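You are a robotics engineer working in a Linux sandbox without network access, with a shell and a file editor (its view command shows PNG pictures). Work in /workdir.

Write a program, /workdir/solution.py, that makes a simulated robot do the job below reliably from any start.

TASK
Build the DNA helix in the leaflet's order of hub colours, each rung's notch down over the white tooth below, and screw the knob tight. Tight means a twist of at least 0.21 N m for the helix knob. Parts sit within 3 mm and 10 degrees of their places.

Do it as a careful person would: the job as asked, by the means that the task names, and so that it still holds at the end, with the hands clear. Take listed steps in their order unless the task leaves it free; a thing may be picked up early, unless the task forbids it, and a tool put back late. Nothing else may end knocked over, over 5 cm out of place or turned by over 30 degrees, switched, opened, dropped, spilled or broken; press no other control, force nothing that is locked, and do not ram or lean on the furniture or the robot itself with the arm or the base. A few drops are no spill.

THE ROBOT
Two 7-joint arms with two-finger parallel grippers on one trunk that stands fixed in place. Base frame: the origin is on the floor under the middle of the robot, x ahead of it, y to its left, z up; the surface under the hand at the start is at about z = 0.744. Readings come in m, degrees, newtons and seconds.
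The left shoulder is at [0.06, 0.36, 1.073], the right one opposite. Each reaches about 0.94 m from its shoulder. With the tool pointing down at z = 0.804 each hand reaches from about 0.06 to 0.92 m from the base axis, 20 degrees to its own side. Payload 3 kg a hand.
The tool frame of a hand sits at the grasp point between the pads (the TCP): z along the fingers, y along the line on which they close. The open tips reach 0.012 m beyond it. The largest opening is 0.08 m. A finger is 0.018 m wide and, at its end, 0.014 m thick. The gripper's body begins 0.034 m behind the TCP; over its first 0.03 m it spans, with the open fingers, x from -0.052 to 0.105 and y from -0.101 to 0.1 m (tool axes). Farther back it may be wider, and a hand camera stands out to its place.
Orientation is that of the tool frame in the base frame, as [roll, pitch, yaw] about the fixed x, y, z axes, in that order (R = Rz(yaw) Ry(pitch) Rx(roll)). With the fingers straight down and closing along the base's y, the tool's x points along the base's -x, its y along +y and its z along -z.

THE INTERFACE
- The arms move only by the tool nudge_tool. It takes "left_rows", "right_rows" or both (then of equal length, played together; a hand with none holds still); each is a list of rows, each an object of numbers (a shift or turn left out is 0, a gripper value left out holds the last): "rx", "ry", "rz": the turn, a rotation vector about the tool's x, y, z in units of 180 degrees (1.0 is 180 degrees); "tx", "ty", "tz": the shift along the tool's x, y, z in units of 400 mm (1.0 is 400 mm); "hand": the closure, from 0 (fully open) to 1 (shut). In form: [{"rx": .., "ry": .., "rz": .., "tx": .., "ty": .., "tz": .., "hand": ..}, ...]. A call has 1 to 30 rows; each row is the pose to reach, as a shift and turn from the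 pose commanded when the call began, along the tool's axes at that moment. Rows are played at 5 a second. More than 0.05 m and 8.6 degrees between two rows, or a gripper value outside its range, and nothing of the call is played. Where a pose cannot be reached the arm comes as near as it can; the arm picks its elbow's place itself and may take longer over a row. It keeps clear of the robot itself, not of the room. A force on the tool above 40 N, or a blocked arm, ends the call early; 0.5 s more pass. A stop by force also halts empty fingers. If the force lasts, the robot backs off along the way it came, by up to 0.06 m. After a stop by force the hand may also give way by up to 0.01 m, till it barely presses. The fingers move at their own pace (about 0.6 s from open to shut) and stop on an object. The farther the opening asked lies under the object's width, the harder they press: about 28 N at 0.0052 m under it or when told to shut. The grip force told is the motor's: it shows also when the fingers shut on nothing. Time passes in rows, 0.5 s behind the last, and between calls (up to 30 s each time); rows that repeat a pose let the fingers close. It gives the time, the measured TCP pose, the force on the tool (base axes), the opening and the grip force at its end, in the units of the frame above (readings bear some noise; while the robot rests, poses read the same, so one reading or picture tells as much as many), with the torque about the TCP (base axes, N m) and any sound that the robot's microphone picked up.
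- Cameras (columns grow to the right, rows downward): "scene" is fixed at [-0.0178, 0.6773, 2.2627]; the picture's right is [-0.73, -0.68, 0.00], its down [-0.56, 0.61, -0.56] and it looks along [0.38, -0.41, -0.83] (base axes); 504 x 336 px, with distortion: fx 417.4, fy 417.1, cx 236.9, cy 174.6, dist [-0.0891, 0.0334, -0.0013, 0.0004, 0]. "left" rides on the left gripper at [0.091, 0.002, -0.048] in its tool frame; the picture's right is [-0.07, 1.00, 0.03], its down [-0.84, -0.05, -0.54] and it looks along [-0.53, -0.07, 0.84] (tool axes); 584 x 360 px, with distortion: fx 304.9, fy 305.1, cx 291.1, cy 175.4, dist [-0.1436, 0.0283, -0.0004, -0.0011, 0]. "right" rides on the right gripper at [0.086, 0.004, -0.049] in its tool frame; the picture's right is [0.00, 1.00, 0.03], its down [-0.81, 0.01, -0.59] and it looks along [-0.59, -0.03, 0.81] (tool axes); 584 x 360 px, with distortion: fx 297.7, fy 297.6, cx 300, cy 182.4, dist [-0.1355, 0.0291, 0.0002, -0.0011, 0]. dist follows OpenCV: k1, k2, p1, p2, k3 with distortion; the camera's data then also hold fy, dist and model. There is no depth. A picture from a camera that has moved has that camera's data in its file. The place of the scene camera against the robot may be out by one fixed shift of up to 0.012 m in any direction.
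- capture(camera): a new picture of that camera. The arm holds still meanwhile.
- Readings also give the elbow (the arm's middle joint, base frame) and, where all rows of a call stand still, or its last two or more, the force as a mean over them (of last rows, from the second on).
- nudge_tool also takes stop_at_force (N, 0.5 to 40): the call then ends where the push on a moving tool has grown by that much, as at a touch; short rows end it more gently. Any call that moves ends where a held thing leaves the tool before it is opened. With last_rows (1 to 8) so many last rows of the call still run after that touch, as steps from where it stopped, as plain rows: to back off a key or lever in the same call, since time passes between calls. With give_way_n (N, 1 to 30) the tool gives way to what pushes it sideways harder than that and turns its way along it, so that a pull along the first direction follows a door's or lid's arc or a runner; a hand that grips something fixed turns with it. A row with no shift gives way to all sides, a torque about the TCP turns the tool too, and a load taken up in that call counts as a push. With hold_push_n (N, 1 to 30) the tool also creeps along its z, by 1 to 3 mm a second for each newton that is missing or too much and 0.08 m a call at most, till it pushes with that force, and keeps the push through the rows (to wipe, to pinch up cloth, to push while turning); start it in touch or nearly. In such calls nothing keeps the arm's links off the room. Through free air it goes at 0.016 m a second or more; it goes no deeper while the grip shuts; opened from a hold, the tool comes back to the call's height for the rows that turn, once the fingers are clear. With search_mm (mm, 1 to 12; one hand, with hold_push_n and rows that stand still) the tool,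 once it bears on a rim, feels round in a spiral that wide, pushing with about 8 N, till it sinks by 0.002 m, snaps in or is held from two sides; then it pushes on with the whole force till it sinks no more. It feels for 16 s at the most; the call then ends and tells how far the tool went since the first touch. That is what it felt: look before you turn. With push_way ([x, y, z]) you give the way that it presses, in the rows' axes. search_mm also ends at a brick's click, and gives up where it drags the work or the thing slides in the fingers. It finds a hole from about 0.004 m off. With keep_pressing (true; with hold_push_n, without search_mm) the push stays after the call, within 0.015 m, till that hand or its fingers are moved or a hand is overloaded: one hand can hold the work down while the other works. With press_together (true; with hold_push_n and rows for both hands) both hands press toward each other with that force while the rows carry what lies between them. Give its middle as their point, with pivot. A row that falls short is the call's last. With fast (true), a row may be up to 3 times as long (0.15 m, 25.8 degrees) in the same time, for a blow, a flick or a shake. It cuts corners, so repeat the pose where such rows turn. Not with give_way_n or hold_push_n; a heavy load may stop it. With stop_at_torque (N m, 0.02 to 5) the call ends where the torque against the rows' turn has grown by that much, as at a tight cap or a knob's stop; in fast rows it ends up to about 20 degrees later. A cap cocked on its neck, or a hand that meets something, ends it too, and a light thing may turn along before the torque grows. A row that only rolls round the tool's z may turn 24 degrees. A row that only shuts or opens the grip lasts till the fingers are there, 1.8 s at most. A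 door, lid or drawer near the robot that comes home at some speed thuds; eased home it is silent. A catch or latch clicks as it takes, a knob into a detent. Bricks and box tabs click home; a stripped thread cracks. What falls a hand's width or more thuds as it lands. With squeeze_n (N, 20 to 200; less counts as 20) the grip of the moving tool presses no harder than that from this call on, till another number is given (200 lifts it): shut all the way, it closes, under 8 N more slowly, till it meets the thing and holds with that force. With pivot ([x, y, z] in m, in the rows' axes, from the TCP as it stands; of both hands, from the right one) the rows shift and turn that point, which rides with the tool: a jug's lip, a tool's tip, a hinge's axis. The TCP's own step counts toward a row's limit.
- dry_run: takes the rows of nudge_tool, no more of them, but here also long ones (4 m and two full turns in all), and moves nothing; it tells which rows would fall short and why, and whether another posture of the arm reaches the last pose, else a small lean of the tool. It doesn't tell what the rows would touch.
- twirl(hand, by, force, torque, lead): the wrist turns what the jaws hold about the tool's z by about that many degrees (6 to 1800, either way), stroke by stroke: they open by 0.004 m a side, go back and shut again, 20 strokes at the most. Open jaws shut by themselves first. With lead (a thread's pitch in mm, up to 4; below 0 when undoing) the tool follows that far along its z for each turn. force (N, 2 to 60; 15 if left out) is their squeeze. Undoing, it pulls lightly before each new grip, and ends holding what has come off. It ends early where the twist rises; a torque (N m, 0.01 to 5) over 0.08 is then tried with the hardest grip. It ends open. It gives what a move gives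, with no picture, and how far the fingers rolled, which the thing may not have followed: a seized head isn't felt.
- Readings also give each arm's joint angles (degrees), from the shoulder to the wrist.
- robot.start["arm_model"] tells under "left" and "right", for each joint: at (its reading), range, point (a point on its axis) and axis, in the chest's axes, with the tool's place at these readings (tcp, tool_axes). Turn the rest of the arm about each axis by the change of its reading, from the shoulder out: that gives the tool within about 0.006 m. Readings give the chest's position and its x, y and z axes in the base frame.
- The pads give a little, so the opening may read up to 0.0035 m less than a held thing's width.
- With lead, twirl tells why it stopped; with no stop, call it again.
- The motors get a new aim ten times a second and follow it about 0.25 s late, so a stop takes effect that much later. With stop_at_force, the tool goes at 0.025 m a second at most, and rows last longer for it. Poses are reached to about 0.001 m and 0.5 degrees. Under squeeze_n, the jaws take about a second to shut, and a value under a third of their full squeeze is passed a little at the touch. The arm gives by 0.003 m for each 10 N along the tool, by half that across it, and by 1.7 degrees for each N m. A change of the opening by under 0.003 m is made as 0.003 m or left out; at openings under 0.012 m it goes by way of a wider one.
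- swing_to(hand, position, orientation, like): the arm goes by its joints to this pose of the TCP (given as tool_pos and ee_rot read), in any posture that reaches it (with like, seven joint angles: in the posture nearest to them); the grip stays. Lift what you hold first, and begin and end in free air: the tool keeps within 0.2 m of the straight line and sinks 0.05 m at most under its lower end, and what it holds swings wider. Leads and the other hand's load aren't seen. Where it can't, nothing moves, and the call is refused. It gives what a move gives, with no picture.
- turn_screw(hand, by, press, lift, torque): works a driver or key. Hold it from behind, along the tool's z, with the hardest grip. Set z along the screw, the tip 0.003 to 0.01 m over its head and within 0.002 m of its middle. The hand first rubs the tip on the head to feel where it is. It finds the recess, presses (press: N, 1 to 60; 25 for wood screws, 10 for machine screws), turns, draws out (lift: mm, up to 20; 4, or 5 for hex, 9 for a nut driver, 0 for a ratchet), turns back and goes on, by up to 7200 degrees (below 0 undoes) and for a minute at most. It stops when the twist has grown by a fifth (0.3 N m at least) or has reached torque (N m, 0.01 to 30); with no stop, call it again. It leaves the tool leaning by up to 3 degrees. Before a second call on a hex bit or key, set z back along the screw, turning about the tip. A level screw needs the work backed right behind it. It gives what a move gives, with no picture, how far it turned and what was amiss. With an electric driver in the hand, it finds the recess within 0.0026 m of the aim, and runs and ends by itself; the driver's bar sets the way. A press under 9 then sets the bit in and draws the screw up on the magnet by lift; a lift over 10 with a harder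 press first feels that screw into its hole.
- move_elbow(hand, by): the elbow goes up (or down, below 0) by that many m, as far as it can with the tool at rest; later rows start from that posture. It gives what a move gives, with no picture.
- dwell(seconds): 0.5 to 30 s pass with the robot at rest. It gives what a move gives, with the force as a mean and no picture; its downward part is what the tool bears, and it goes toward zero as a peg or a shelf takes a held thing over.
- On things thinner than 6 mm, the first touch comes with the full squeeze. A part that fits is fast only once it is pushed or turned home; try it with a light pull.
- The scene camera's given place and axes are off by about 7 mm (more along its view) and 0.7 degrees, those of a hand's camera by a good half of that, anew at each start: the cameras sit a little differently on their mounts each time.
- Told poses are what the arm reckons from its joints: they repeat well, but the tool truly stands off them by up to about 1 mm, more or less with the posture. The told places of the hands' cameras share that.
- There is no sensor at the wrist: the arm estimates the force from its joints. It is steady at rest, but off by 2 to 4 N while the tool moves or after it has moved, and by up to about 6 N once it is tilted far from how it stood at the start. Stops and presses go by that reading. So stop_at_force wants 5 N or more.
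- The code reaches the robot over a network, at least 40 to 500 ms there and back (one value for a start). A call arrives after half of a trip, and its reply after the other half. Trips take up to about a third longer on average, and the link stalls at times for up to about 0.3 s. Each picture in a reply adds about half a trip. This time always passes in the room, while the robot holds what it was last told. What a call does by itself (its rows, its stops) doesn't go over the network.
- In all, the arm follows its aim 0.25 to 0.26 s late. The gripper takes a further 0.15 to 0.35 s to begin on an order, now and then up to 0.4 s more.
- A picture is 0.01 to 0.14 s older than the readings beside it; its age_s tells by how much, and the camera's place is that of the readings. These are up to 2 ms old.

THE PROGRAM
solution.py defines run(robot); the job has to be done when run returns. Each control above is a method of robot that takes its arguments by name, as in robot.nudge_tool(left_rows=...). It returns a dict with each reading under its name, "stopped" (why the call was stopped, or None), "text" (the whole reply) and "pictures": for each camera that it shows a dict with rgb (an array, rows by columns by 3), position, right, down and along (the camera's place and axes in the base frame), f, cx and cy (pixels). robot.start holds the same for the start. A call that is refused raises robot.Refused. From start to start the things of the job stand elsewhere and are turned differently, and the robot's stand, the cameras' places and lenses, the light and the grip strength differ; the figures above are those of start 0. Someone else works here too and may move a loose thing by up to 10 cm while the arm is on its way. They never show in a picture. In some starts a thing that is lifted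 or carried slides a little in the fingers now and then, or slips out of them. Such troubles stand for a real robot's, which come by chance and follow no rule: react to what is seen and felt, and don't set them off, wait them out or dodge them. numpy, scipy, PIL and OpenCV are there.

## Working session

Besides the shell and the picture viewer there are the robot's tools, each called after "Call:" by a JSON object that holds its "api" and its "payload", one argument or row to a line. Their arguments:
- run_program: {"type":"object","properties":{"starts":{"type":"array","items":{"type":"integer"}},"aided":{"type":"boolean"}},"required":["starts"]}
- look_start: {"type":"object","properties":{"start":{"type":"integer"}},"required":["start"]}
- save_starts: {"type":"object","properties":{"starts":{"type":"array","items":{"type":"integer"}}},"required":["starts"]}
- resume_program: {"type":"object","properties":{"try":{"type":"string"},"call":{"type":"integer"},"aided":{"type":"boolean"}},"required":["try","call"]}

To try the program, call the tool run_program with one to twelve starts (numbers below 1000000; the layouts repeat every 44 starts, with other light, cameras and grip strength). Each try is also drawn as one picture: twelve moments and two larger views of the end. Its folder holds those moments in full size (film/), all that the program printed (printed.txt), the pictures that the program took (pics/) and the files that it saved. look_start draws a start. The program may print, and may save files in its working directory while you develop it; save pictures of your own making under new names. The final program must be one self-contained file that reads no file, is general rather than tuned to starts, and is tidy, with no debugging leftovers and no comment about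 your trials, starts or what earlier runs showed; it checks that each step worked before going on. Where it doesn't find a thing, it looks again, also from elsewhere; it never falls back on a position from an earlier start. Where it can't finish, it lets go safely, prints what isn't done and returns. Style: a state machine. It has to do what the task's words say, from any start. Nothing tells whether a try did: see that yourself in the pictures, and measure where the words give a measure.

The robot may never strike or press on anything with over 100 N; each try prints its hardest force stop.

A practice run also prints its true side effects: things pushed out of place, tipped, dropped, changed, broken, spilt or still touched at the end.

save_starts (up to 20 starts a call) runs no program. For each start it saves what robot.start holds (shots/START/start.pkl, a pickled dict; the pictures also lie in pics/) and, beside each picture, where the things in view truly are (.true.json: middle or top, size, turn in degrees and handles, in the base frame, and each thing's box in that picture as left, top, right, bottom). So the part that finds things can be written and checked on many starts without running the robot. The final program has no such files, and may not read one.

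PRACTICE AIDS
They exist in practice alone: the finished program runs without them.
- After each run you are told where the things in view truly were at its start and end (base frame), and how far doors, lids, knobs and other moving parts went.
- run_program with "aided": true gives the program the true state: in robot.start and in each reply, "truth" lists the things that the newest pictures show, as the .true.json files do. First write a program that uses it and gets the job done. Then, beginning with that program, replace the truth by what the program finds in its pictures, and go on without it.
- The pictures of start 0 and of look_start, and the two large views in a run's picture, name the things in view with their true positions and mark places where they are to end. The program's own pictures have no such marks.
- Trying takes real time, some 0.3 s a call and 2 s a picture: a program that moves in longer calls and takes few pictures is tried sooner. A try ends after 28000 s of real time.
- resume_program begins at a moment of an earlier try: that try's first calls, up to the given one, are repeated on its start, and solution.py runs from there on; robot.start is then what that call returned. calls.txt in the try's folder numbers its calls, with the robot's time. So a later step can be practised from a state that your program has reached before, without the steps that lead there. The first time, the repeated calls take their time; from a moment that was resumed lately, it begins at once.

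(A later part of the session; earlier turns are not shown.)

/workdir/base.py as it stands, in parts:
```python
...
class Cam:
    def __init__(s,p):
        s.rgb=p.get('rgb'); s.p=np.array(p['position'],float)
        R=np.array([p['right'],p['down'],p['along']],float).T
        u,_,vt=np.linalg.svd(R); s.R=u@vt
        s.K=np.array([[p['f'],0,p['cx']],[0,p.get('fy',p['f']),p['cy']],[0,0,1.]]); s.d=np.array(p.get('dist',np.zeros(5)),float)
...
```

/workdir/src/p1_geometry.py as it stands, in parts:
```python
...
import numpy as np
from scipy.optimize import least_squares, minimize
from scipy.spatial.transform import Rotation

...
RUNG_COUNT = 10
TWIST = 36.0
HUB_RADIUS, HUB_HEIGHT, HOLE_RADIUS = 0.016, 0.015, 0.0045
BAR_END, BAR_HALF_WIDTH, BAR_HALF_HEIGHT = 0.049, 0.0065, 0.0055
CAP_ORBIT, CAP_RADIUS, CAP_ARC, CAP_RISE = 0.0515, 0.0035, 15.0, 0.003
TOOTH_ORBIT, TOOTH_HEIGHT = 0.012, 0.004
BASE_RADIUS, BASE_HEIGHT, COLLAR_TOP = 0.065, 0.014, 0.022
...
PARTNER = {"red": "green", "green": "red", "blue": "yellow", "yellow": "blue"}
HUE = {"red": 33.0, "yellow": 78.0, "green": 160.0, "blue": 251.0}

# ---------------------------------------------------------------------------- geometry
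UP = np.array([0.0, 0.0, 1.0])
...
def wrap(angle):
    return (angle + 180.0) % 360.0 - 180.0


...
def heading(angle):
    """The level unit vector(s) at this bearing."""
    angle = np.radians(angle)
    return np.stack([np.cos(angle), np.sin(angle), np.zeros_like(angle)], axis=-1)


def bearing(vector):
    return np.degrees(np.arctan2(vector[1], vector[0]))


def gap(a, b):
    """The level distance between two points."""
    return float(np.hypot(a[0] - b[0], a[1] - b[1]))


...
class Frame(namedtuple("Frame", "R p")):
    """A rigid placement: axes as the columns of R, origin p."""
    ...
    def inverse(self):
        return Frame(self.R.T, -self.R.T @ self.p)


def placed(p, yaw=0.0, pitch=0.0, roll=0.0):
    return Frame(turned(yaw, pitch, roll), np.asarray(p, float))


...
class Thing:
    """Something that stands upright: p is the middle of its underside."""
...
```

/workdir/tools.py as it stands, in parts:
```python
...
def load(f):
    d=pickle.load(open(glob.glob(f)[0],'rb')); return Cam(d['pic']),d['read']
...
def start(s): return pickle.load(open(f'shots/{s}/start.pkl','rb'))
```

View /workdir/tmp/m1.png

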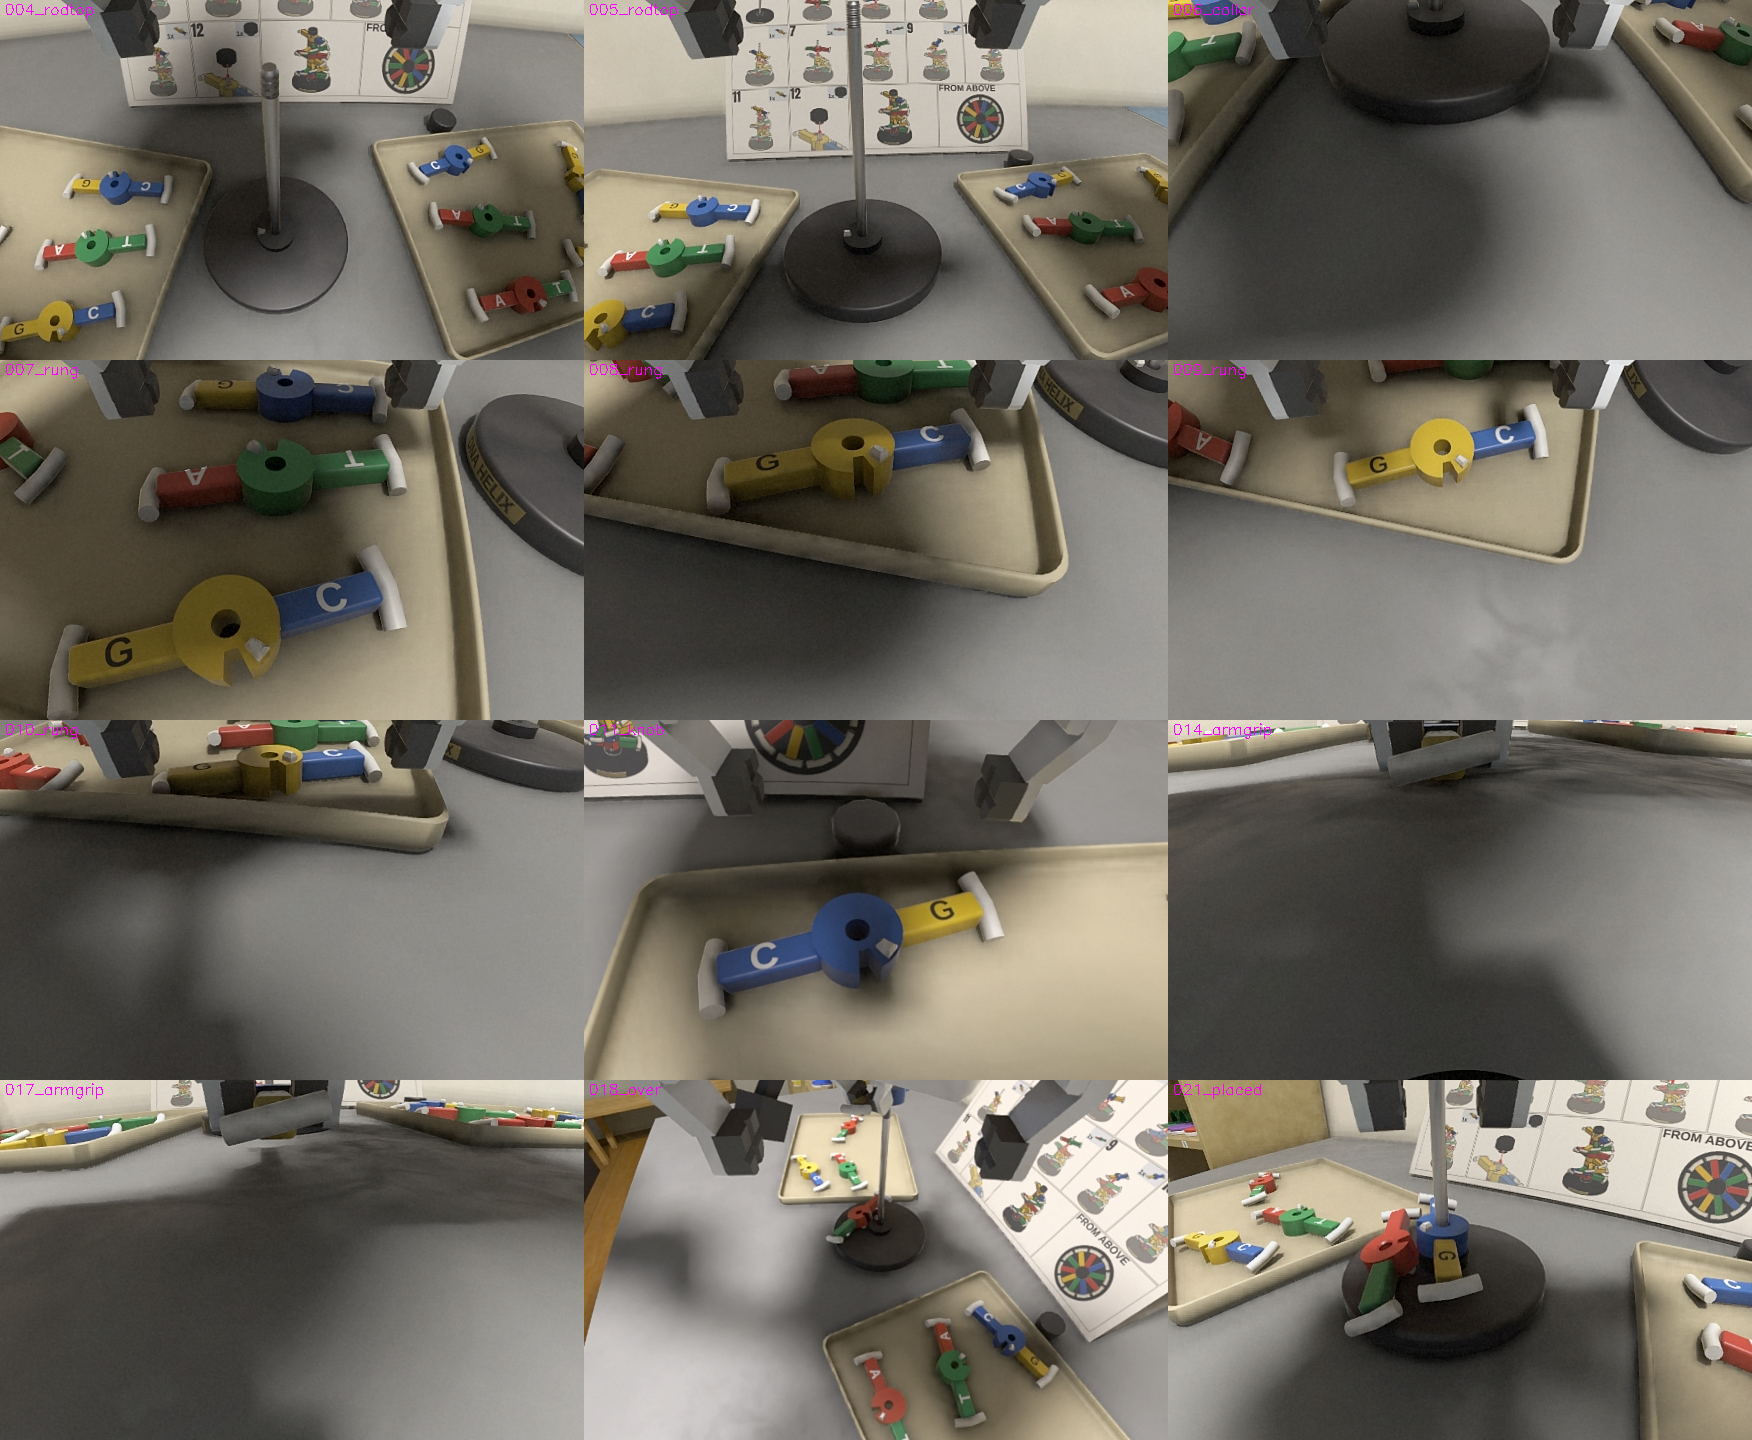

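```bash
cd /workdir && cat > src/p2_vision.py <<'EOF'


# ---------------------------------------------------------------------------- shapes
Part = namedtuple("Part", "points tone")


def drum(radius, low, high, tone=None):
    ring = heading(np.arange(0.0, 360.0, 6.0)) * radius
    return Part(np.vstack([ring + UP * low, ring + UP * high]), tone)


def block(xs, ys, zs, tone=None):
    return Part(np.array(list(product(xs, ys, zs)), float), tone)


@lru_cache
def rung_parts(colour):
    """The hub and bars, whose outlines are followed, and the caps and tooth that hide them."""
    across = (-BAR_HALF_WIDTH, BAR_HALF_WIDTH)
    heights = (HUB_HEIGHT / 2 - BAR_HALF_HEIGHT, HUB_HEIGHT / 2 + BAR_HALF_HEIGHT)
    parts = [drum(HUB_RADIUS, 0.0, HUB_HEIGHT, colour),
             block((-BAR_END, -0.014), across, heights, colour),
             block((0.014, BAR_END), across, heights, PARTNER[colour])]
    parts += [block((side * BAR_END, side * RUNG_HALF), (-CAP_HALF, CAP_HALF), (0.001, 0.014))
              for side in (-1, 1)]
    tooth = drum(0.003, HUB_HEIGHT, HUB_HEIGHT + TOOTH_HEIGHT).points
    parts.append(Part(tooth + heading(NOTCH + TWIST) * TOOTH_ORBIT, None))
    parts.append(block((-0.004, 0.004), (-HUB_RADIUS, -0.012), (0.0, HUB_HEIGHT)))
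    return parts


def finger_parts(opening, margin):
    """The two fingers in the tool's frame."""
    inner = opening / 2 - margin
    tips = block((-0.009 - margin, 0.009 + margin), (inner, inner + 0.014 + 2 * margin),
                 (0.012 + margin,)).points
    roots = block((-0.012 - margin, 0.012 + margin), (inner, inner + 0.03 + 2 * margin),
                  (-0.04,)).points
    return [Part(np.vstack([tips, roots]) * (1, side, 1), None) for side in (-1, 1)]


def moved(parts, frame):
    """The parts as mere screens, put in this frame."""
    return [Part(frame(part.points), None) for part in parts]


# ---------------------------------------------------------------------------- pictures
def told_frame(picture):
    axes = np.array([picture["right"], picture["down"], picture["along"]], float).T
    return Frame(Rotation.from_matrix(axes).as_matrix(), np.array(picture["position"], float))


def colour_cast(picture):
    """Most of a wide view is grey table, so its commonest tint is the camera's own."""
    rgb = picture["rgb"].reshape(-1, 3) + 1.0
    return np.median(rgb / rgb.mean(axis=1, keepdims=True), axis=0)


class View:
    """A picture with the place of its camera. What the screens hide reads as NaN."""

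    def __init__(self, picture, frame, cast, screens=()):
        self.frame = frame
        self.focal = np.array([picture["f"], picture.get("fy", picture["f"])])
        self.centre = np.array([picture["cx"], picture["cy"]])
        self.dist = np.array(picture.get("dist", np.zeros(5)), float)
        self.rgb = (picture["rgb"] / cast).astype(np.float32)
        self.blind = np.zeros(self.rgb.shape[:2], np.uint8)
        for screen in screens:
            hull = cv2.convexHull(np.round(self.project(screen.points)).astype(np.int32))
            cv2.fillConvexPoly(self.blind, hull, 1)

    def project(self, points, frame=None):
        local = (frame or self.frame).inverse()(points)
        depth = np.maximum(local[..., 2], 0.01)
        x, y = local[..., 0] / depth, local[..., 1] / depth
        k1, k2, p1, p2, k3 = self.dist
        r2 = np.minimum(x * x + y * y, 3.0)
        gain = 1 + r2 * (k1 + r2 * (k2 + r2 * k3))
        bent = np.stack([x * (gain + 2 * p1 * y) + p2 * (r2 + 2 * x * x),
                         y * (gain + 2 * p2 * x) + p1 * (r2 + 2 * y * y)], axis=-1)
        return np.clip(bent * self.focal + self.centre, -1e4, 1e4)

    def on_level(self, pixel, z):
        """The point at height z that this pixel shows."""
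        bent = ((np.asarray(pixel, float) - self.centre) / self.focal).reshape(1, 1, 2)
        flat = cv2.undistortPoints(bent, np.eye(3), self.dist).ravel()
        ray = self.frame.R @ np.append(flat, 1.0)
        return self.frame.p + ray * (z - self.frame.p[2]) / ray[2]

    @cached_property
    def tones(self):
        """For each tone a picture that rises by about 1 from the background to the thing."""
        smooth = cv2.GaussianBlur(self.rgb, (0, 0), 0.6)
        smooth[self.blind > 0] = np.nan
        total = smooth.sum(axis=2) + 15.0
        red, green, blue = np.moveaxis(smooth, 2, 0) / total
        chroma = (red - green) / np.sqrt(2) + 1j * (red + green - 2 * blue) / np.sqrt(6)
        tones = {"dark": -2.0 * np.log(total), "vivid": np.abs(chroma) / 0.25}
        for colour, hue in HUE.items():
            tint = chroma * np.exp(-1j * np.radians(hue))
            tones[colour] = np.clip(tint.real - 1.2 * np.abs(tint.imag), 0.0, None) / 0.22
        tan = (chroma * np.exp(-1j * np.radians(TRAY_HUE))).real
        tones["tan"] = np.clip(tan, 0.0, 0.07) / 0.05
        tones["steel"] = tones["dark"]
        return {name: layer.astype(np.float32) for name, layer in tones.items()}

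    def read(self, tone, pixels):
        pixels = pixels.astype(np.float32)
        return cv2.remap(self.tones[tone], pixels[..., 0], pixels[..., 1], cv2.INTER_LINEAR,
                         borderValue=np.nan)

    def sample(self, tone, points):
        return self.read(tone, self.project(points))

    def shows(self, point):
        return bool(np.isfinite(self.sample("dark", np.reshape(point, (1, 1, 3)))))


def level_grid(middle, half_x, half_y, step):
    """Points of a level patch, rows along x and columns along y."""
    xs, ys = np.meshgrid(np.arange(-half_x, half_x, step), np.arange(-half_y, half_y, step),
                         indexing="ij")
    return middle + np.stack([xs, ys, np.zeros_like(xs)], axis=-1)


def peaks(score, floor, apart):
    """Indices of the local maxima above the floor, best first."""
    crest = cv2.dilate(score, np.ones((apart, apart), np.uint8))
    found = np.argwhere((score >= crest) & (score > floor))
    return sorted(map(tuple, found), key=lambda index: -score[index])


# ---------------------------------------------------------------------------- outline fitting
Fit = namedtuple("Fit", "frame support seen")


def outline(view, frame, parts, screens):
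    """Yields tone, points (in the thing's frame) and outward picture normals along the parts'
    outlines, without the stretches that another part or a screen covers."""
    solids = [frame(part.points) for part in parts] + [screen.points for screen in screens]
    flats = [view.project(points) for points in solids]
    rings = [cv2.convexHull(flat.astype(np.float32), returnPoints=False)[:, 0] for flat in flats]
    walls = []
    for flat, ring in zip(flats, rings):
        sides = np.roll(flat[ring], -1, axis=0) - flat[ring]
        lengths = np.linalg.norm(sides, axis=1) + 1e-9
        walls.append((flat[ring], sides[:, ::-1] * (1, -1) / lengths[:, None], lengths))
    for index, part in enumerate(parts):
        if part.tone is None:
            continue
        _, normals, lengths = walls[index]
        ends = np.cumsum(lengths)
        marks = np.linspace(0.0, ends[-1], int(np.clip(ends[-1] / 2, 8, 400)), endpoint=False)
        side = np.searchsorted(ends, marks, side="right")
        corners = part.points[rings[index]]
        left = ((ends[side] - marks) / lengths[side])[:, None]
        points = corners[side] * left + np.roll(corners, -1, axis=0)[side] * (1 - left)
        pixels = view.project(frame(points))
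        free = np.ones(len(points), bool)
        for other, (starts, outward, _) in enumerate(walls):
            if other != index:
                free &= np.max(pixels @ outward.T - np.sum(starts * outward, axis=1), axis=1) > 1.0
        if free.any():
            yield part.tone, points[free], normals[side][free]


def edges(view, tone, pixels, normals, reach):
    """Where the tone falls off along each normal: the offset in pixels, whether there is such
    an edge, and whether the place shows in the picture at all."""
    steps = np.arange(-reach - 1.5, reach + 1.6, 0.5)
    profile = view.read(tone, pixels[:, None] + steps[:, None] * normals[:, None])
    visible = np.isfinite(profile).all(axis=1)
    fall = np.nan_to_num(profile[:, :-4] - profile[:, 4:])
    if tone == "steel":
        fall = np.abs(fall)
    steps = steps[2:-2]
    crest = (fall[:, 1:-1] >= fall[:, :-2]) & (fall[:, 1:-1] > fall[:, 2:])
    merit = crest * fall[:, 1:-1] * np.exp(-0.5 * (steps[1:-1] / reach) ** 2)
    best = np.argmax(merit, axis=1)
    before, peak, after = (fall[np.arange(len(fall)), best + shift] for shift in range(3))
    bend = np.maximum(2 * peak - before - after, 1e-6)
    offset = steps[best + 1] + 0.25 * np.clip((after - before) / bend, -1, 1)
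    return offset, visible & (merit.max(axis=1) > 0.12), visible


def nudged(frame, change):
    """The frame after a small shift (m) and turn (degrees) along its own x, y, z."""
    return frame @ placed(change[:3], change[5], change[4], change[3])


def fit_outline(views, parts, frame, spread, screens=(), reaches=(6, 4, 2.5, 1.5, 1.5)):
    """Moves the frame till the parts' outlines lie on the edges in the views. The spread says
    how far it may be off along and about its x, y and z. Support is the share of the outline
    in view that found its edge."""
    spread = np.asarray(spread, float)
    change = np.zeros(6)
    support = seen = 0
    for reach in reaches:
        now = nudged(frame, change * spread)
        probes = [nudged(frame, (change + 0.01 * axis) * spread) for axis in np.eye(6)]
        slopes, offsets, seen = [np.zeros((0, 6))], [np.zeros(0)], 0
        for view in views:
            for tone, points, normals in outline(view, now, parts, screens):
                pixels = view.project(now(points))
                offset, found, visible = edges(view, tone, pixels, normals, reach)
                slope = [np.sum((view.project(probe(points)) - pixels) * normals, axis=1) / 0.01
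                         for probe in probes]
                slopes.append(np.transpose(slope)[found])
                offsets.append(offset[found])
                seen += int(visible.sum())
        slopes, offsets = np.vstack(slopes), np.concatenate(offsets)
        step = np.zeros(6)
        for width in (reach, reach / 2, reach / 3, reach / 3):
            weights = 0.5 / (1 + ((offsets - slopes @ step) / width) ** 2) ** 2
            weighted = slopes.T * weights
            step = np.linalg.solve(weighted @ slopes + np.eye(6), weighted @ offsets - change)
        change += step
        support = np.sum(np.abs(offsets - slopes @ step) < 1.0) / max(seen, 1)
    return Fit(nudged(frame, change * spread), support, seen)


def flat_spread(shift, turn):
    return (shift, shift, 0.0, 0.0, 0.0, turn)


def upright(frame, colour=""):
    return Thing(frame.p, bearing(frame.R[:, 0]), colour)


# ---------------------------------------------------------------------------- finding things
def find_rungs(view, middle, half_x, half_y):
    """The rungs that lie flat at the middle's height, within this patch around it."""
    step = 0.002
    grid = level_grid(middle + UP * 0.011, half_x, half_y, step)
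    pixels = view.project(grid)
    disc = cv2.getStructuringElement(cv2.MORPH_ELLIPSE, (15, 15)).astype(np.float32)
    yaws = np.arange(0.0, 360.0, 4.0)
    spokes = heading(yaws)[:, None] * np.linspace(0.021, 0.044, 8)[:, None]

    def paint(colour, where):
        return np.clip((np.nan_to_num(view.read(colour, where)) - 0.4) / 0.2, 0, 1)

    hints = []
    for colour in HUE:
        filled = cv2.filter2D(paint(colour, pixels), -1, disc / disc.sum())
        for index in peaks(cv2.GaussianBlur(filled, (0, 0), 1.0), 0.55, 9):
            own = paint(colour, view.project(grid[index] - spokes)).mean(axis=1)
            other = paint(PARTNER[colour], view.project(grid[index] + spokes)).mean(axis=1)
            bars = gaussian_filter1d(np.sqrt(own * other), 1.5, mode="wrap")
            if bars.max() > 0.35:
                hints.append((bars.max() + filled[index], colour,
                              placed(grid[index] - UP * 0.011, yaws[np.argmax(bars)])))
    rungs = []
    for _, colour, frame in sorted(hints, key=lambda hint: -hint[0]):
        fit = fit_outline([view], rung_parts(colour), frame, flat_spread(0.005, 8.0))
        if fit.support > 0.5 and all(gap(rung.p, fit.frame.p) > 0.025 for rung in rungs):
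            rungs.append(upright(fit.frame, colour))
            rungs[-1].fit = fit
    return rungs
EOF
python - <<'EOF'
import re
s=open('/workdir/src/p1_geometry.py').read()
s=s.replace("from scipy.optimize import least_squares, minimize\n","from scipy.ndimage import gaussian_filter1d\nfrom scipy.optimize import least_squares\n")
s=s.replace("CAP_ORBIT, CAP_RADIUS, CAP_ARC, CAP_RISE = 0.0515, 0.0035, 15.0, 0.003\n","RUNG_HALF, CAP_ORBIT, CAP_HALF = 0.058, 0.0525, 0.018\n")
s=s.replace("TWIST = 36.0\n","TWIST, NOTCH = 36.0, -90.0\n")
s=s.replace('"blue": 251.0}\n','"blue": 251.0}\nTRAY_HUE = 72.0\n')
open('/workdir/src/p1_geometry.py','w').write(s)
EOF
cat > vt.py <<'EOF'
# offline helpers for the vision part
import pickle,glob,json,time,sys
import os
for _f in sorted(glob.glob('/workdir/src/p[1-4]_*.py')): exec(compile(open(_f).read(),_f,'exec'))
def snaps(run,tag='*'):
    out=[]
    for f in sorted(glob.glob(f'/workdir/runs/{run}/snap_*_{tag}.pkl')):
        d=pickle.load(open(f,'rb')); d['name']=os.path.basename(f)[5:-4]
        c=np.array(d['pic']['position']); r=d['read']
        d['hand']=min(('left','right'),key=lambda h:np.linalg.norm(c-r[h+'_tool_pos']))
        e=r[d['hand']+'_ee_rot']; d['tool']=placed(r[d['hand']+'_tool_pos'],e[2],e[1],e[0]); d['opening']=r[d['hand']+'_opening']
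        out.append(d)
    return out
def truth(s):
    things={}
    for f in glob.glob(f'/workdir/shots/{s}/pics/*.true.json'):
        for t in json.load(open(f))['things']: things[(t['name'],tuple(t['centre']))]=t
    return list(things.values())
def mkview(d,cast,fix=None):
    fr=told_frame(d['pic'])
    if fix is not None: fr=fr@fix
    return View(d['pic'],fr,cast,moved(finger_parts(d['opening'],0.006),d['tool']))
def draw(view,items,scale=2,box=None,g=0.7):
    im=(255*np.clip(view.rgb/255.,0,1)**g).astype(np.uint8)[...,::-1].copy()
    im[view.blind>0]//=2
    im=cv2.resize(im,None,fx=scale,fy=scale,interpolation=cv2.INTER_CUBIC)
    for fr,parts,scr in items:
        for tone,pts,nrm in outline(view,fr,parts,scr):
            for u in view.project(fr(pts)):
                cv2.circle(im,(int(round((u[0]+.5)*scale-.5)),int(round((u[1]+.5)*scale-.5))),0 if scale<3 else 1,(255,0,255),-1)
    if box is not None: im=im[int(box[1]*scale):int(box[3]*scale),int(box[0]*scale):int(box[2]*scale)]
    return im[::-1,::-1]
def tile(ims,cols,out):
    H=max(i.shape[0] for i in ims); W=max(i.shape[1] for i in ims)
    ims=[cv2.copyMakeBorder(np.ascontiguousarray(i),0,H-i.shape[0],0,W-i.shape[1],0) for i in ims]
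    while len(ims)%cols: ims.append(np.zeros_like(ims[0]))
    cv2.imwrite(out,np.vstack([np.hstack(ims[i:i+cols]) for i in range(0,len(ims),cols)]))
np.set_printoptions(precision=4,suppress=True,linewidth=160)
EOF
cat > tmp/t1.py <<'EOF'
exec(open('/workdir/vt.py').read())
for s in (1,2,4,5,9,24):
    S=snaps(f'010_start{s}'); T=[t for t in truth(s) if t['name']=='helix rung']
    cast={d['hand']:colour_cast(d['pic']) for d in S if 'survey' in d['name']}
    for d in S:
        if 'survey' not in d['name']: continue
        v=mkview(d,cast[d['hand']]); t0=time.time()
        R=find_rungs(v,np.array([0.68,-0.08,0.746]),0.35,0.65)
        o=[]
        for r in R:
            t=min(T,key=lambda t:gap(t['centre'],r.p)); o.append(f"{r.colour[0]}:{gap(t['centre'],r.p)*1000:.0f}/{wrap(r.yaw-t['yaw']):.0f}/{r.fit.support:.2f}")
        print(s,d['hand'],f'{time.time()-t0:.2f}',' '.join(o))
EOF
python tmp/t1.py
```

```text
1 left 0.20 y:2/-1/0.78 y:3/-1/0.75 b:13/1/0.67 b:6/2/0.68 r:12/3/0.53 g:3/1/0.62 r:17/-2/0.56 g:4/1/0.79
1 right 0.12 y:2/-3/0.59 r:3/-1/0.60 b:1/-1/0.67 r:3/-1/0.67 r:2/-4/0.54
2 left 0.14 y:1/-1/0.73 y:3/1/0.72 b:3/2/0.70 y:4/0/0.70 b:8/-0/0.62 r:3/1/0.71
2 right 0.14 y:11/-2/0.51 r:4/-2/0.65 b:6/2/0.51 r:5/-2/0.57 g:2/-1/0.53
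4 left 0.47 y:7/-1/0.80 y:254/5/0.66 b:6/2/0.76 r:6/-1/0.75 r:10/-3/0.77 g:8/2/0.59 y:19/-2/0.69 g:15/3/0.53
4 right 0.27 y:21/-2/0.73 r:9/-2/0.73 y:10/-4/0.60 y:14/-1/0.64 r:12/2/0.80
5 left 0.11 b:6/2/0.69 r:5/-2/0.55 y:6/2/0.79
5 right 0.13 y:5/-3/0.70 y:5/-2/0.57 y:7/-2/0.66 b:9/1/0.62 r:11/-3/0.69 g:3/1/0.58
9 left 0.11 y:9/-1/0.82 b:3/1/0.80 g:7/1/0.51 r:5/1/0.73
9 right 0.15 y:2/1/0.82 b:3/1/0.59 y:8/-1/0.69 r:13/-3/0.80 r:11/-1/0.75 r:5/-2/0.67 y:7/-2/0.63 g:3/2/0.66
24 left 0.10 b:4/-0/0.70 r:2/-1/0.56 y:8/1/0.52
24 right 0.15 b:4/1/0.70 y:2/2/0.54 y:3/1/0.69 y:1/2/0.69 r:3/0/0.69 r:6/-3/0.52 g:4/1/0.52 r:5/-3/0.68
```

```bash
cd /workdir && cat > tmp/t2.py <<'EOF'
exec(open('/workdir/vt.py').read())
S=snaps('006_start0','rung'); T=[t for t in truth(0) if t['name']=='helix rung']
t=min(T,key=lambda t:gap(t['centre'],(0.65,0.173))); print(t)
cast=colour_cast(pickle.load(open('shots/0/start.pkl','rb'))['pictures']['left'])
ims=[]
for d in S:
    v=mkview(d,cast)
    fr=placed([*t['centre'][:2],t['foot_top_z'][0]],t['yaw'])
    f=fit_outline([v],rung_parts('yellow'),fr,(.005,.005,.005,2,2,5),reaches=(12,8,6,4,2.5,1.5,1.5))
    print(f.frame.p-fr.p,f.support,f.seen)
    c=v.project(f.frame.p); w=200 if 'rung' in d['name'] and len(ims)==0 else 150
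    ims.append(draw(v,[(f.frame,rung_parts('yellow'),())],3 if len(ims) else 2.3,(max(c[0]-w,0),max(c[1]-w*.5,0),c[0]+w,c[1]+w*.5)))
tile(ims,2,'tmp/m1.png')
EOF
python tmp/t2.py
```

```text
{'name': 'helix rung', 'centre': [0.65, 0.173, 0.757], 'size': [0.116, 0.036, 0.019], 'yaw': -78.0, 'tilt': 0, 'foot_top_z': [0.748, 0.767], 'box': [250, 118, 335, 158]}
[ 0.0066 -0.0006  0.0007] 0.5979020979020979 286
[ 0.0045 -0.0001  0.0036] 0.6086956521739131 207
[ 0.0079  0.     -0.0028] 0.5838150289017341 173
[0.0068 0.0004 0.0003] 0.2692307692307692 156
```

View /workdir/tmp/m1.png

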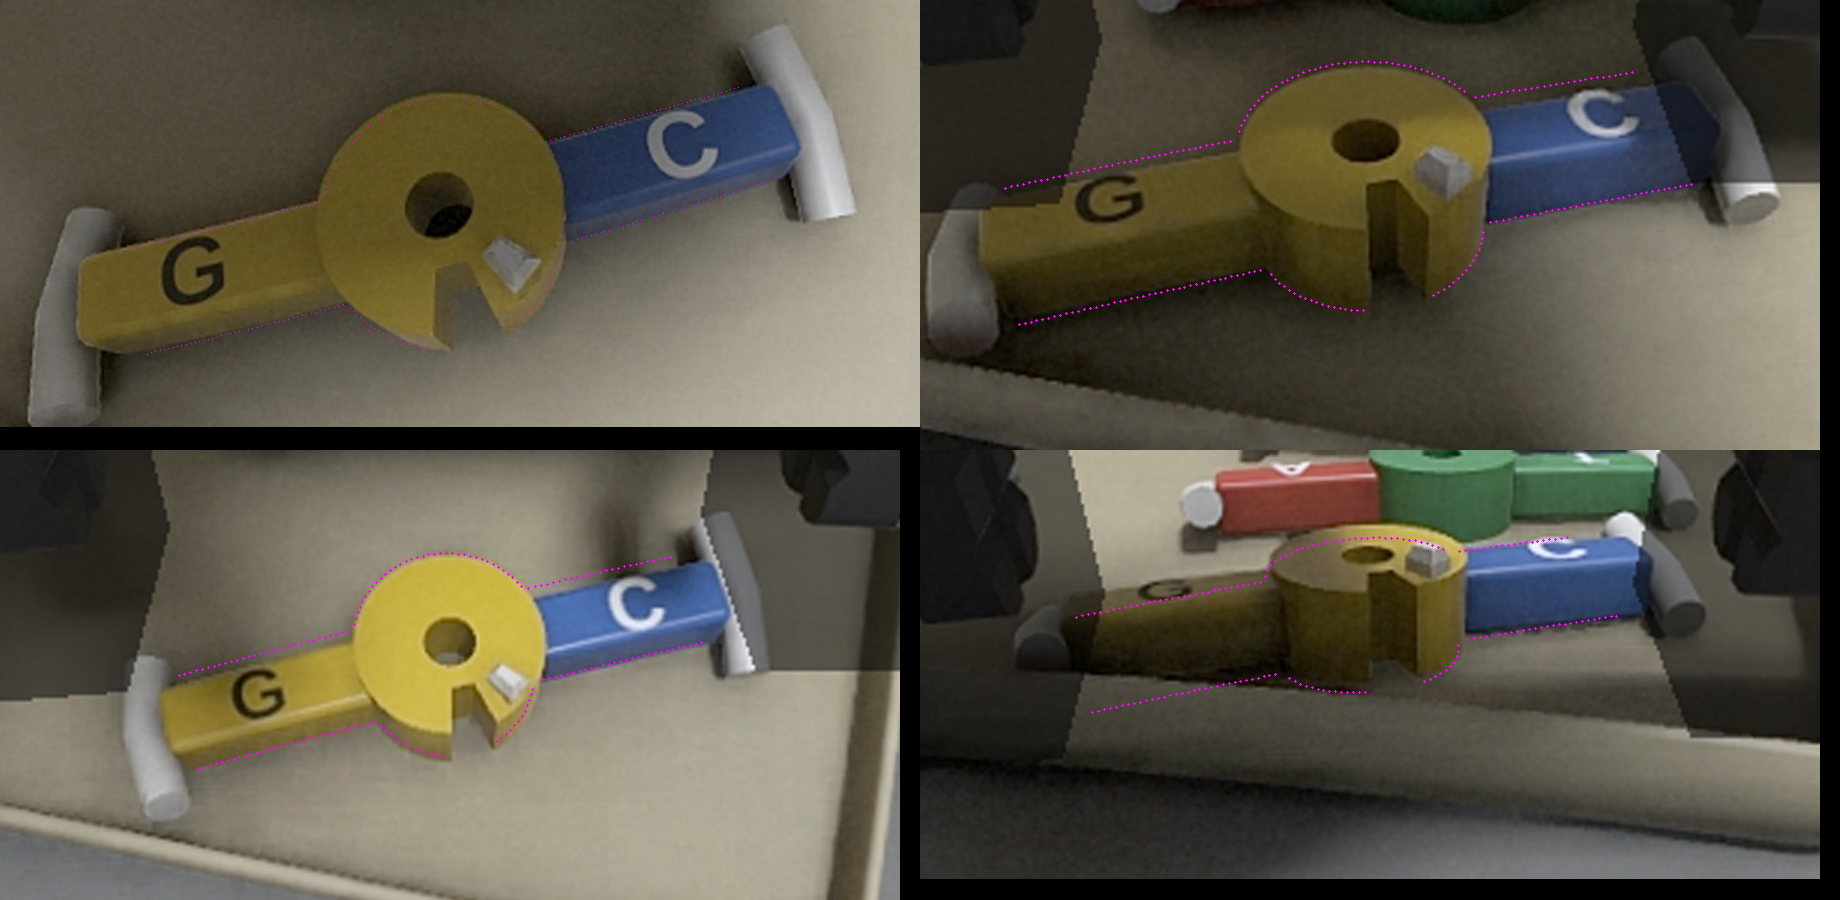

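```bash
cd /workdir && cat > tmp/t3.py <<'EOF'
exec(open('/workdir/vt.py').read())
from scipy.optimize import minimize
def parts(colour,hw,z0,z1,ch,R,H):
    sec=[(s*(hw-a),z+ (b if z==z0 else -b)) for s in(-1,1) for z in (z0,z1) for a,b in ((ch,0),(0,ch))]
    P=list(rung_parts(colour))
    P[0]=drum(R,0,H,colour)
    P[1]=Part(np.array([(x,y,z) for x in (-BAR_END,-.014) for y,z in sec]),colour)
    P[2]=Part(np.array([(x,y,z) for x in (BAR_END,.014) for y,z in sec]),PARTNER[colour])
    return P
cases=[]
for s in (1,2,4,5,9,24):
    S=snaps(f'010_start{s}'); T=[t for t in truth(s) if t['name']=='helix rung']; z=T[0]['foot_top_z'][0]
    cast={d['hand']:colour_cast(d['pic']) for d in S if 'survey' in d['name']}
    for d in S:
        if d['name'][4:] not in ('cal','collar','knob'): continue
        v=mkview(d,cast[d['hand']])
        for r in find_rungs(v,np.array([0.68,-0.08,z]),0.35,0.65):
            if np.linalg.norm(r.p-v.frame.p)<0.225 and r.fit.seen>80: cases.append((v,r))
print(len(cases))
cases=cases[::2]
x=np.array([6,2.5,12,1,16,15.])
for it in range(4):
    # linear solve: per-case pose (3) + dims
    A=[];b=[];n=len(cases)
    for i,(v,r) in enumerate(cases):
        P=parts(r.colour,*x/1000); f=fit_outline([v],P,r.frame,flat_spread(.004,5))
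        rows=[]
        for k,(tone,pts,nrm) in enumerate(outline(v,f.frame,P,())):
            px=v.project(f.frame(pts)); off,found,vis=edges(v,tone,px,nrm,2)
            J=np.zeros((len(pts),6+3*n))
            for j,ax in enumerate((0,1,5)):
                e=np.zeros(6); e[ax]=1e-4 if ax<3 else .1
                J[:,6+3*i+j]=np.sum((v.project(nudged(f.frame,e)(pts))-px)*nrm,1)*10
            def dd(delta): return np.sum((v.project(f.frame(pts+delta*1e-4))-px)*nrm,1)*10
            if np.hypot(pts[:,0],pts[:,1]).max()<0.0165:
                J[:,4]=dd(pts*(1,1,0)/.016); J[:,5]=dd(np.outer(pts[:,2]/.015,UP))
            else:
                J[:,0]=dd(np.outer(np.sign(pts[:,1]),(0,1,0))); top=pts[:,2]>.0075
                J[:,1]=dd(np.outer(~top,UP)); J[:,2]=dd(np.outer(top,UP))
            A.append(J[found]); b.append(off[found])
    A=np.vstack(A); b=np.concatenate(b); w=1/(1+(b/.7)**2)**2
    st=np.linalg.solve((A.T*w)@A+np.eye(A.shape[1]),(A.T*w)@b); x=x+st[:6]
    print(x,np.median(np.abs(b)),np.mean(np.abs(b)<1))
EOF
python tmp/t3.py
```

```text
23
[ 5.9994  2.1902 11.8991  1.     16.0014 14.9618] 0.37370729446411133 0.8014869888475836
[ 6.0002  1.9825 11.7976  1.     16.0037 14.8888] 0.3940650671720505 0.7891610987379362
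[ 5.9972  1.6679 11.6929  1.     16.0019 14.8286] 0.3924556225538254 0.7992565055762082
[ 5.9933  1.3786 11.6023  1.     15.9943 14.8076] 0.3811723366379738 0.8010471204188482
```

```bash
cd /workdir && python - <<'EOF'
s=open('/workdir/src/p1_geometry.py').read()
s=s.replace("BAR_END, BAR_HALF_WIDTH, BAR_HALF_HEIGHT = 0.049, 0.0065, 0.0055\n","BAR_END, BAR_HALF, BAR_LOW, BAR_HIGH = 0.049, 0.0056, 0.002, 0.0116\n")
open('/workdir/src/p1_geometry.py','w').write(s)
s=open('/workdir/src/p2_vision.py').read()
s=s.replace("""    across = (-BAR_HALF_WIDTH, BAR_HALF_WIDTH)
    heights = (HUB_HEIGHT / 2 - BAR_HALF_HEIGHT, HUB_HEIGHT / 2 + BAR_HALF_HEIGHT)
""","""    across, heights = (-BAR_HALF, BAR_HALF), (BAR_LOW, BAR_HIGH)
""")
s+='''

def fit_mount(views, sightings, floor):
    """From rungs seen in several views of one camera: how the camera truly sits against the
    place that the views assume, the height that the rungs lie at, and the typical miss in
    pixels (infinite if too little was seen)."""
    hubs, rows = [], []
    for view, rungs in zip(views, sightings):
        for rung in rungs:
            same = [number for number, hub in enumerate(hubs)
                    if hub.colour == rung.colour and gap(hub.p, rung.p) < 0.03]
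            if not same:
                hubs.append(rung)
            rows.append((view, same[0] if same else len(hubs) - 1,
                         view.project(rung.p + UP * HUB_HEIGHT / 2)))
    if len(rows) < len(hubs) + 10:
        return placed(np.zeros(3)), floor, np.inf
    spread = np.array([0.004] * 3 + [0.5] * 3)

    def misses(guess):
        fix = nudged(placed(np.zeros(3)), guess[:6] * spread)
        height = floor + 0.01 * guess[6] + HUB_HEIGHT / 2
        spots = [np.append(hub.p[:2] + 0.01 * shift, height)
                 for hub, shift in zip(hubs, guess[7:].reshape(-1, 2))]
        return np.concatenate([view.project(spots[number], view.frame @ fix) - pixel
                               for view, number, pixel in rows])

    guess = np.zeros(7 + 2 * len(hubs))
    for loss in ("soft_l1", "cauchy"):
        guess = least_squares(lambda guess: np.append(misses(guess) / 0.7, guess[:7]),
                              guess, loss=loss).x
    return (nudged(placed(np.zeros(3)), guess[:6] * spread), floor + 0.01 * guess[6],
            np.median(np.abs(misses(guess))))
'''
open('/workdir/src/p2_vision.py','w').write(s)
EOF
cat > tmp/t4.py <<'EOF'
exec(open('/workdir/vt.py').read())
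out={}
for s in (1,2,4,5,9,24):
    S=snaps(f'010_start{s}'); T=[t for t in truth(s) if t['name']=='helix rung']; z=T[0]['foot_top_z'][0]
    cast={d['hand']:colour_cast(d['pic']) for d in S if 'survey' in d['name']}
    for h in ('left','right'):
        D=[d for d in S if d['hand']==h and d['name'][4:]=='cal']
        fix=placed(np.zeros(3)); floor=0.748; t0=time.time()
        for it in range(2):
            V=[mkview(d,cast[h],fix) for d in D]
            sig=[[r for r in find_rungs(v,np.array([0.68,-0.08,floor]),0.35,0.65) if np.linalg.norm(r.p-v.frame.p)<0.42] for v in V]
            f,floor,miss=fit_mount(V,sig,floor); fix=fix@f
        V=[mkview(d,cast[h],fix) for d in D]
        E={}
        for v in V:
            for r in find_rungs(v,np.array([0.68,-0.08,floor]),0.35,0.65):
                if np.linalg.norm(r.p-v.frame.p)<0.38:
                    t=min(T,key=lambda t:gap(t['centre'],r.p)); E.setdefault(tuple(t['centre']),[]).append(np.append((r.p-t['centre'])[:2]*1000,[wrap(r.yaw-t['yaw']),r.fit.support]))
        dev=np.vstack([np.array(e)-np.median(e,0) for e in E.values()]); al=np.vstack(list(E.values()))
        print(s,h,[len(x) for x in sig],f'miss {miss:.2f} dz {1000*(floor-z):.1f}','fix',(fix.p*1000).round(1),'med',np.median(al,0).round(2),'sd',dev.std(0).round(2),f'{time.time()-t0:.1f}s')
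        out[s,h]=(tuple(fix),floor,cast[h])
pickle.dump(out,open('tmp/cal.pkl','wb'))
EOF
python tmp/t4.py
```

```text
1 left [4, 4, 5, 4, 2, 2, 3] miss 0.26 dz 0.4 fix [-3.  -0.3 -9.5] med [ 0.18  0.21 -0.39  0.77] sd [0.46 0.82 0.57 0.09] 2.9s
1 right [4, 5, 4, 3, 4, 3, 4] miss 0.33 dz -0.4 fix [-0.1  1.4 -2.1] med [ 0.27 -1.01 -0.17  0.75] sd [0.39 0.45 0.65 0.08] 2.5s
2 left [5, 3, 4, 2, 1, 2, 3] miss 0.32 dz -1.3 fix [ 0.4 -1.4  2.8] med [-0.63  0.71  0.74  0.61] sd [0.54 0.9  0.79 0.06] 2.3s
2 right [4, 5, 4, 4, 4, 3, 4] miss 0.22 dz 0.4 fix [-2.7 -2.3 -0.3] med [-0.05 -0.05  0.15  0.63] sd [0.55 1.58 0.56 0.1 ] 2.6s
4 left [5, 4, 5, 3, 3, 2, 4] miss 0.35 dz 1.2 fix [-1.5 -0.7 -9.9] med [ 0.19 -0.51 -0.39  0.72] sd [0.83 1.13 0.83 0.07] 4.7s
4 right [5, 5, 3, 4, 4, 3, 4] miss 0.23 dz 1.6 fix [ 5.1 -1.8  9.6] med [ 0.59 -0.16 -0.71  0.75] sd [0.64 1.18 1.02 0.09] 2.5s
5 left [5, 5, 5, 5, 3, 2, 5] miss 0.38 dz 0.2 fix [-3.8 -1.   1.9] med [ 0.82  0.99 -0.25  0.64] sd [0.58 1.32 0.64 0.09] 2.6s
5 right [4, 5, 5, 4, 2, 2, 3] miss 0.39 dz 0.8 fix [ 1.3  2.8 -1.2] med [ 1.07 -0.12 -0.4   0.68] sd [0.76 1.7  1.01 0.08] 2.5s
9 left [5, 4, 4, 5, 3, 4, 4] miss 0.21 dz -1.0 fix [-1.2  2.4 -1.4] med [-0.25  0.29  0.3   0.79] sd [0.4  1.49 0.64 0.06] 2.4s
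9 right [4, 5, 2, 4, 2, 2, 5] miss 0.23 dz -0.3 fix [0.1 3.8 2.4] med [ 0.57 -0.56 -0.48  0.66] sd [1.39 1.2  0.97 0.1 ] 2.4s
24 left [4, 2, 5, 4, 4, 3, 4] miss 0.34 dz -1.1 fix [-1.2  2.4 -2. ] med [1.2  0.8  0.56 0.7 ] sd [0.45 0.6  0.55 0.06] 2.3s
24 right [1, 3, 2, 1, 2, 2, 3] miss inf dz 4.0 fix [0. 0. 0.] med [-3.01  2.31  0.12  0.56] sd [2.27 3.09 1.14 0.08] 2.0s
```

```bash
cd /workdir && cat > tmp/t5.py <<'EOF'
exec(open('/workdir/vt.py').read())
C=pickle.load(open('tmp/cal.pkl','rb'))
ims=[]
for s,h in ((2,'right'),(5,'right'),(24,'right'),(9,'left')):
    S=snaps(f'010_start{s}'); T=[t for t in truth(s) if t['name']=='helix rung']
    fix,floor,cast=C[s,h]; fix=Frame(*fix)
    L=[]
    for d in S:
        if d['hand']!=h or d['name'][4:]!='cal': continue
        v=mkview(d,cast,fix)
        for r in find_rungs(v,np.array([0.68,-0.08,floor]),0.35,0.65):
            if np.linalg.norm(r.p-v.frame.p)<0.38:
                t=min(T,key=lambda t:gap(t['centre'],r.p)); L.append((gap(t['centre'],r.p),v,r))
    L.sort(key=lambda a:-a[0])
    for e,v,r in L[:2]:
        c=v.project(r.p); x0,y0=int(max(c[0]-70,0)),int(max(c[1]-40,0))
        ims.append(draw(v,[(r.frame,rung_parts(r.colour),())],3,(x0,y0,x0+140,y0+80)))
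        tn=np.nan_to_num(np.dstack([v.tones[PARTNER[r.colour]],v.tones[r.colour],v.tones[r.colour]]))[y0:y0+80,x0:x0+140]
        ims.append(cv2.resize(np.clip(tn*150,0,255).astype(np.uint8),None,fx=3,fy=3,interpolation=cv2.INTER_CUBIC)[::-1,::-1])
        print(s,round(e*1000,1),r.colour,r.fit.support)
tile(ims,4,'tmp/m1.png')
EOF
python tmp/t5.py
```

```text
2 4.1 green 0.6444444444444445
2 3.5 yellow 0.6376811594202898
5 6.2 yellow 0.6615384615384615
5 5.5 yellow 0.6274509803921569
24 9.6 blue 0.5309734513274337
24 6.7 yellow 0.5591397849462365
9 6.1 red 0.5056179775280899
9 5.0 green 0.6582278481012658
```

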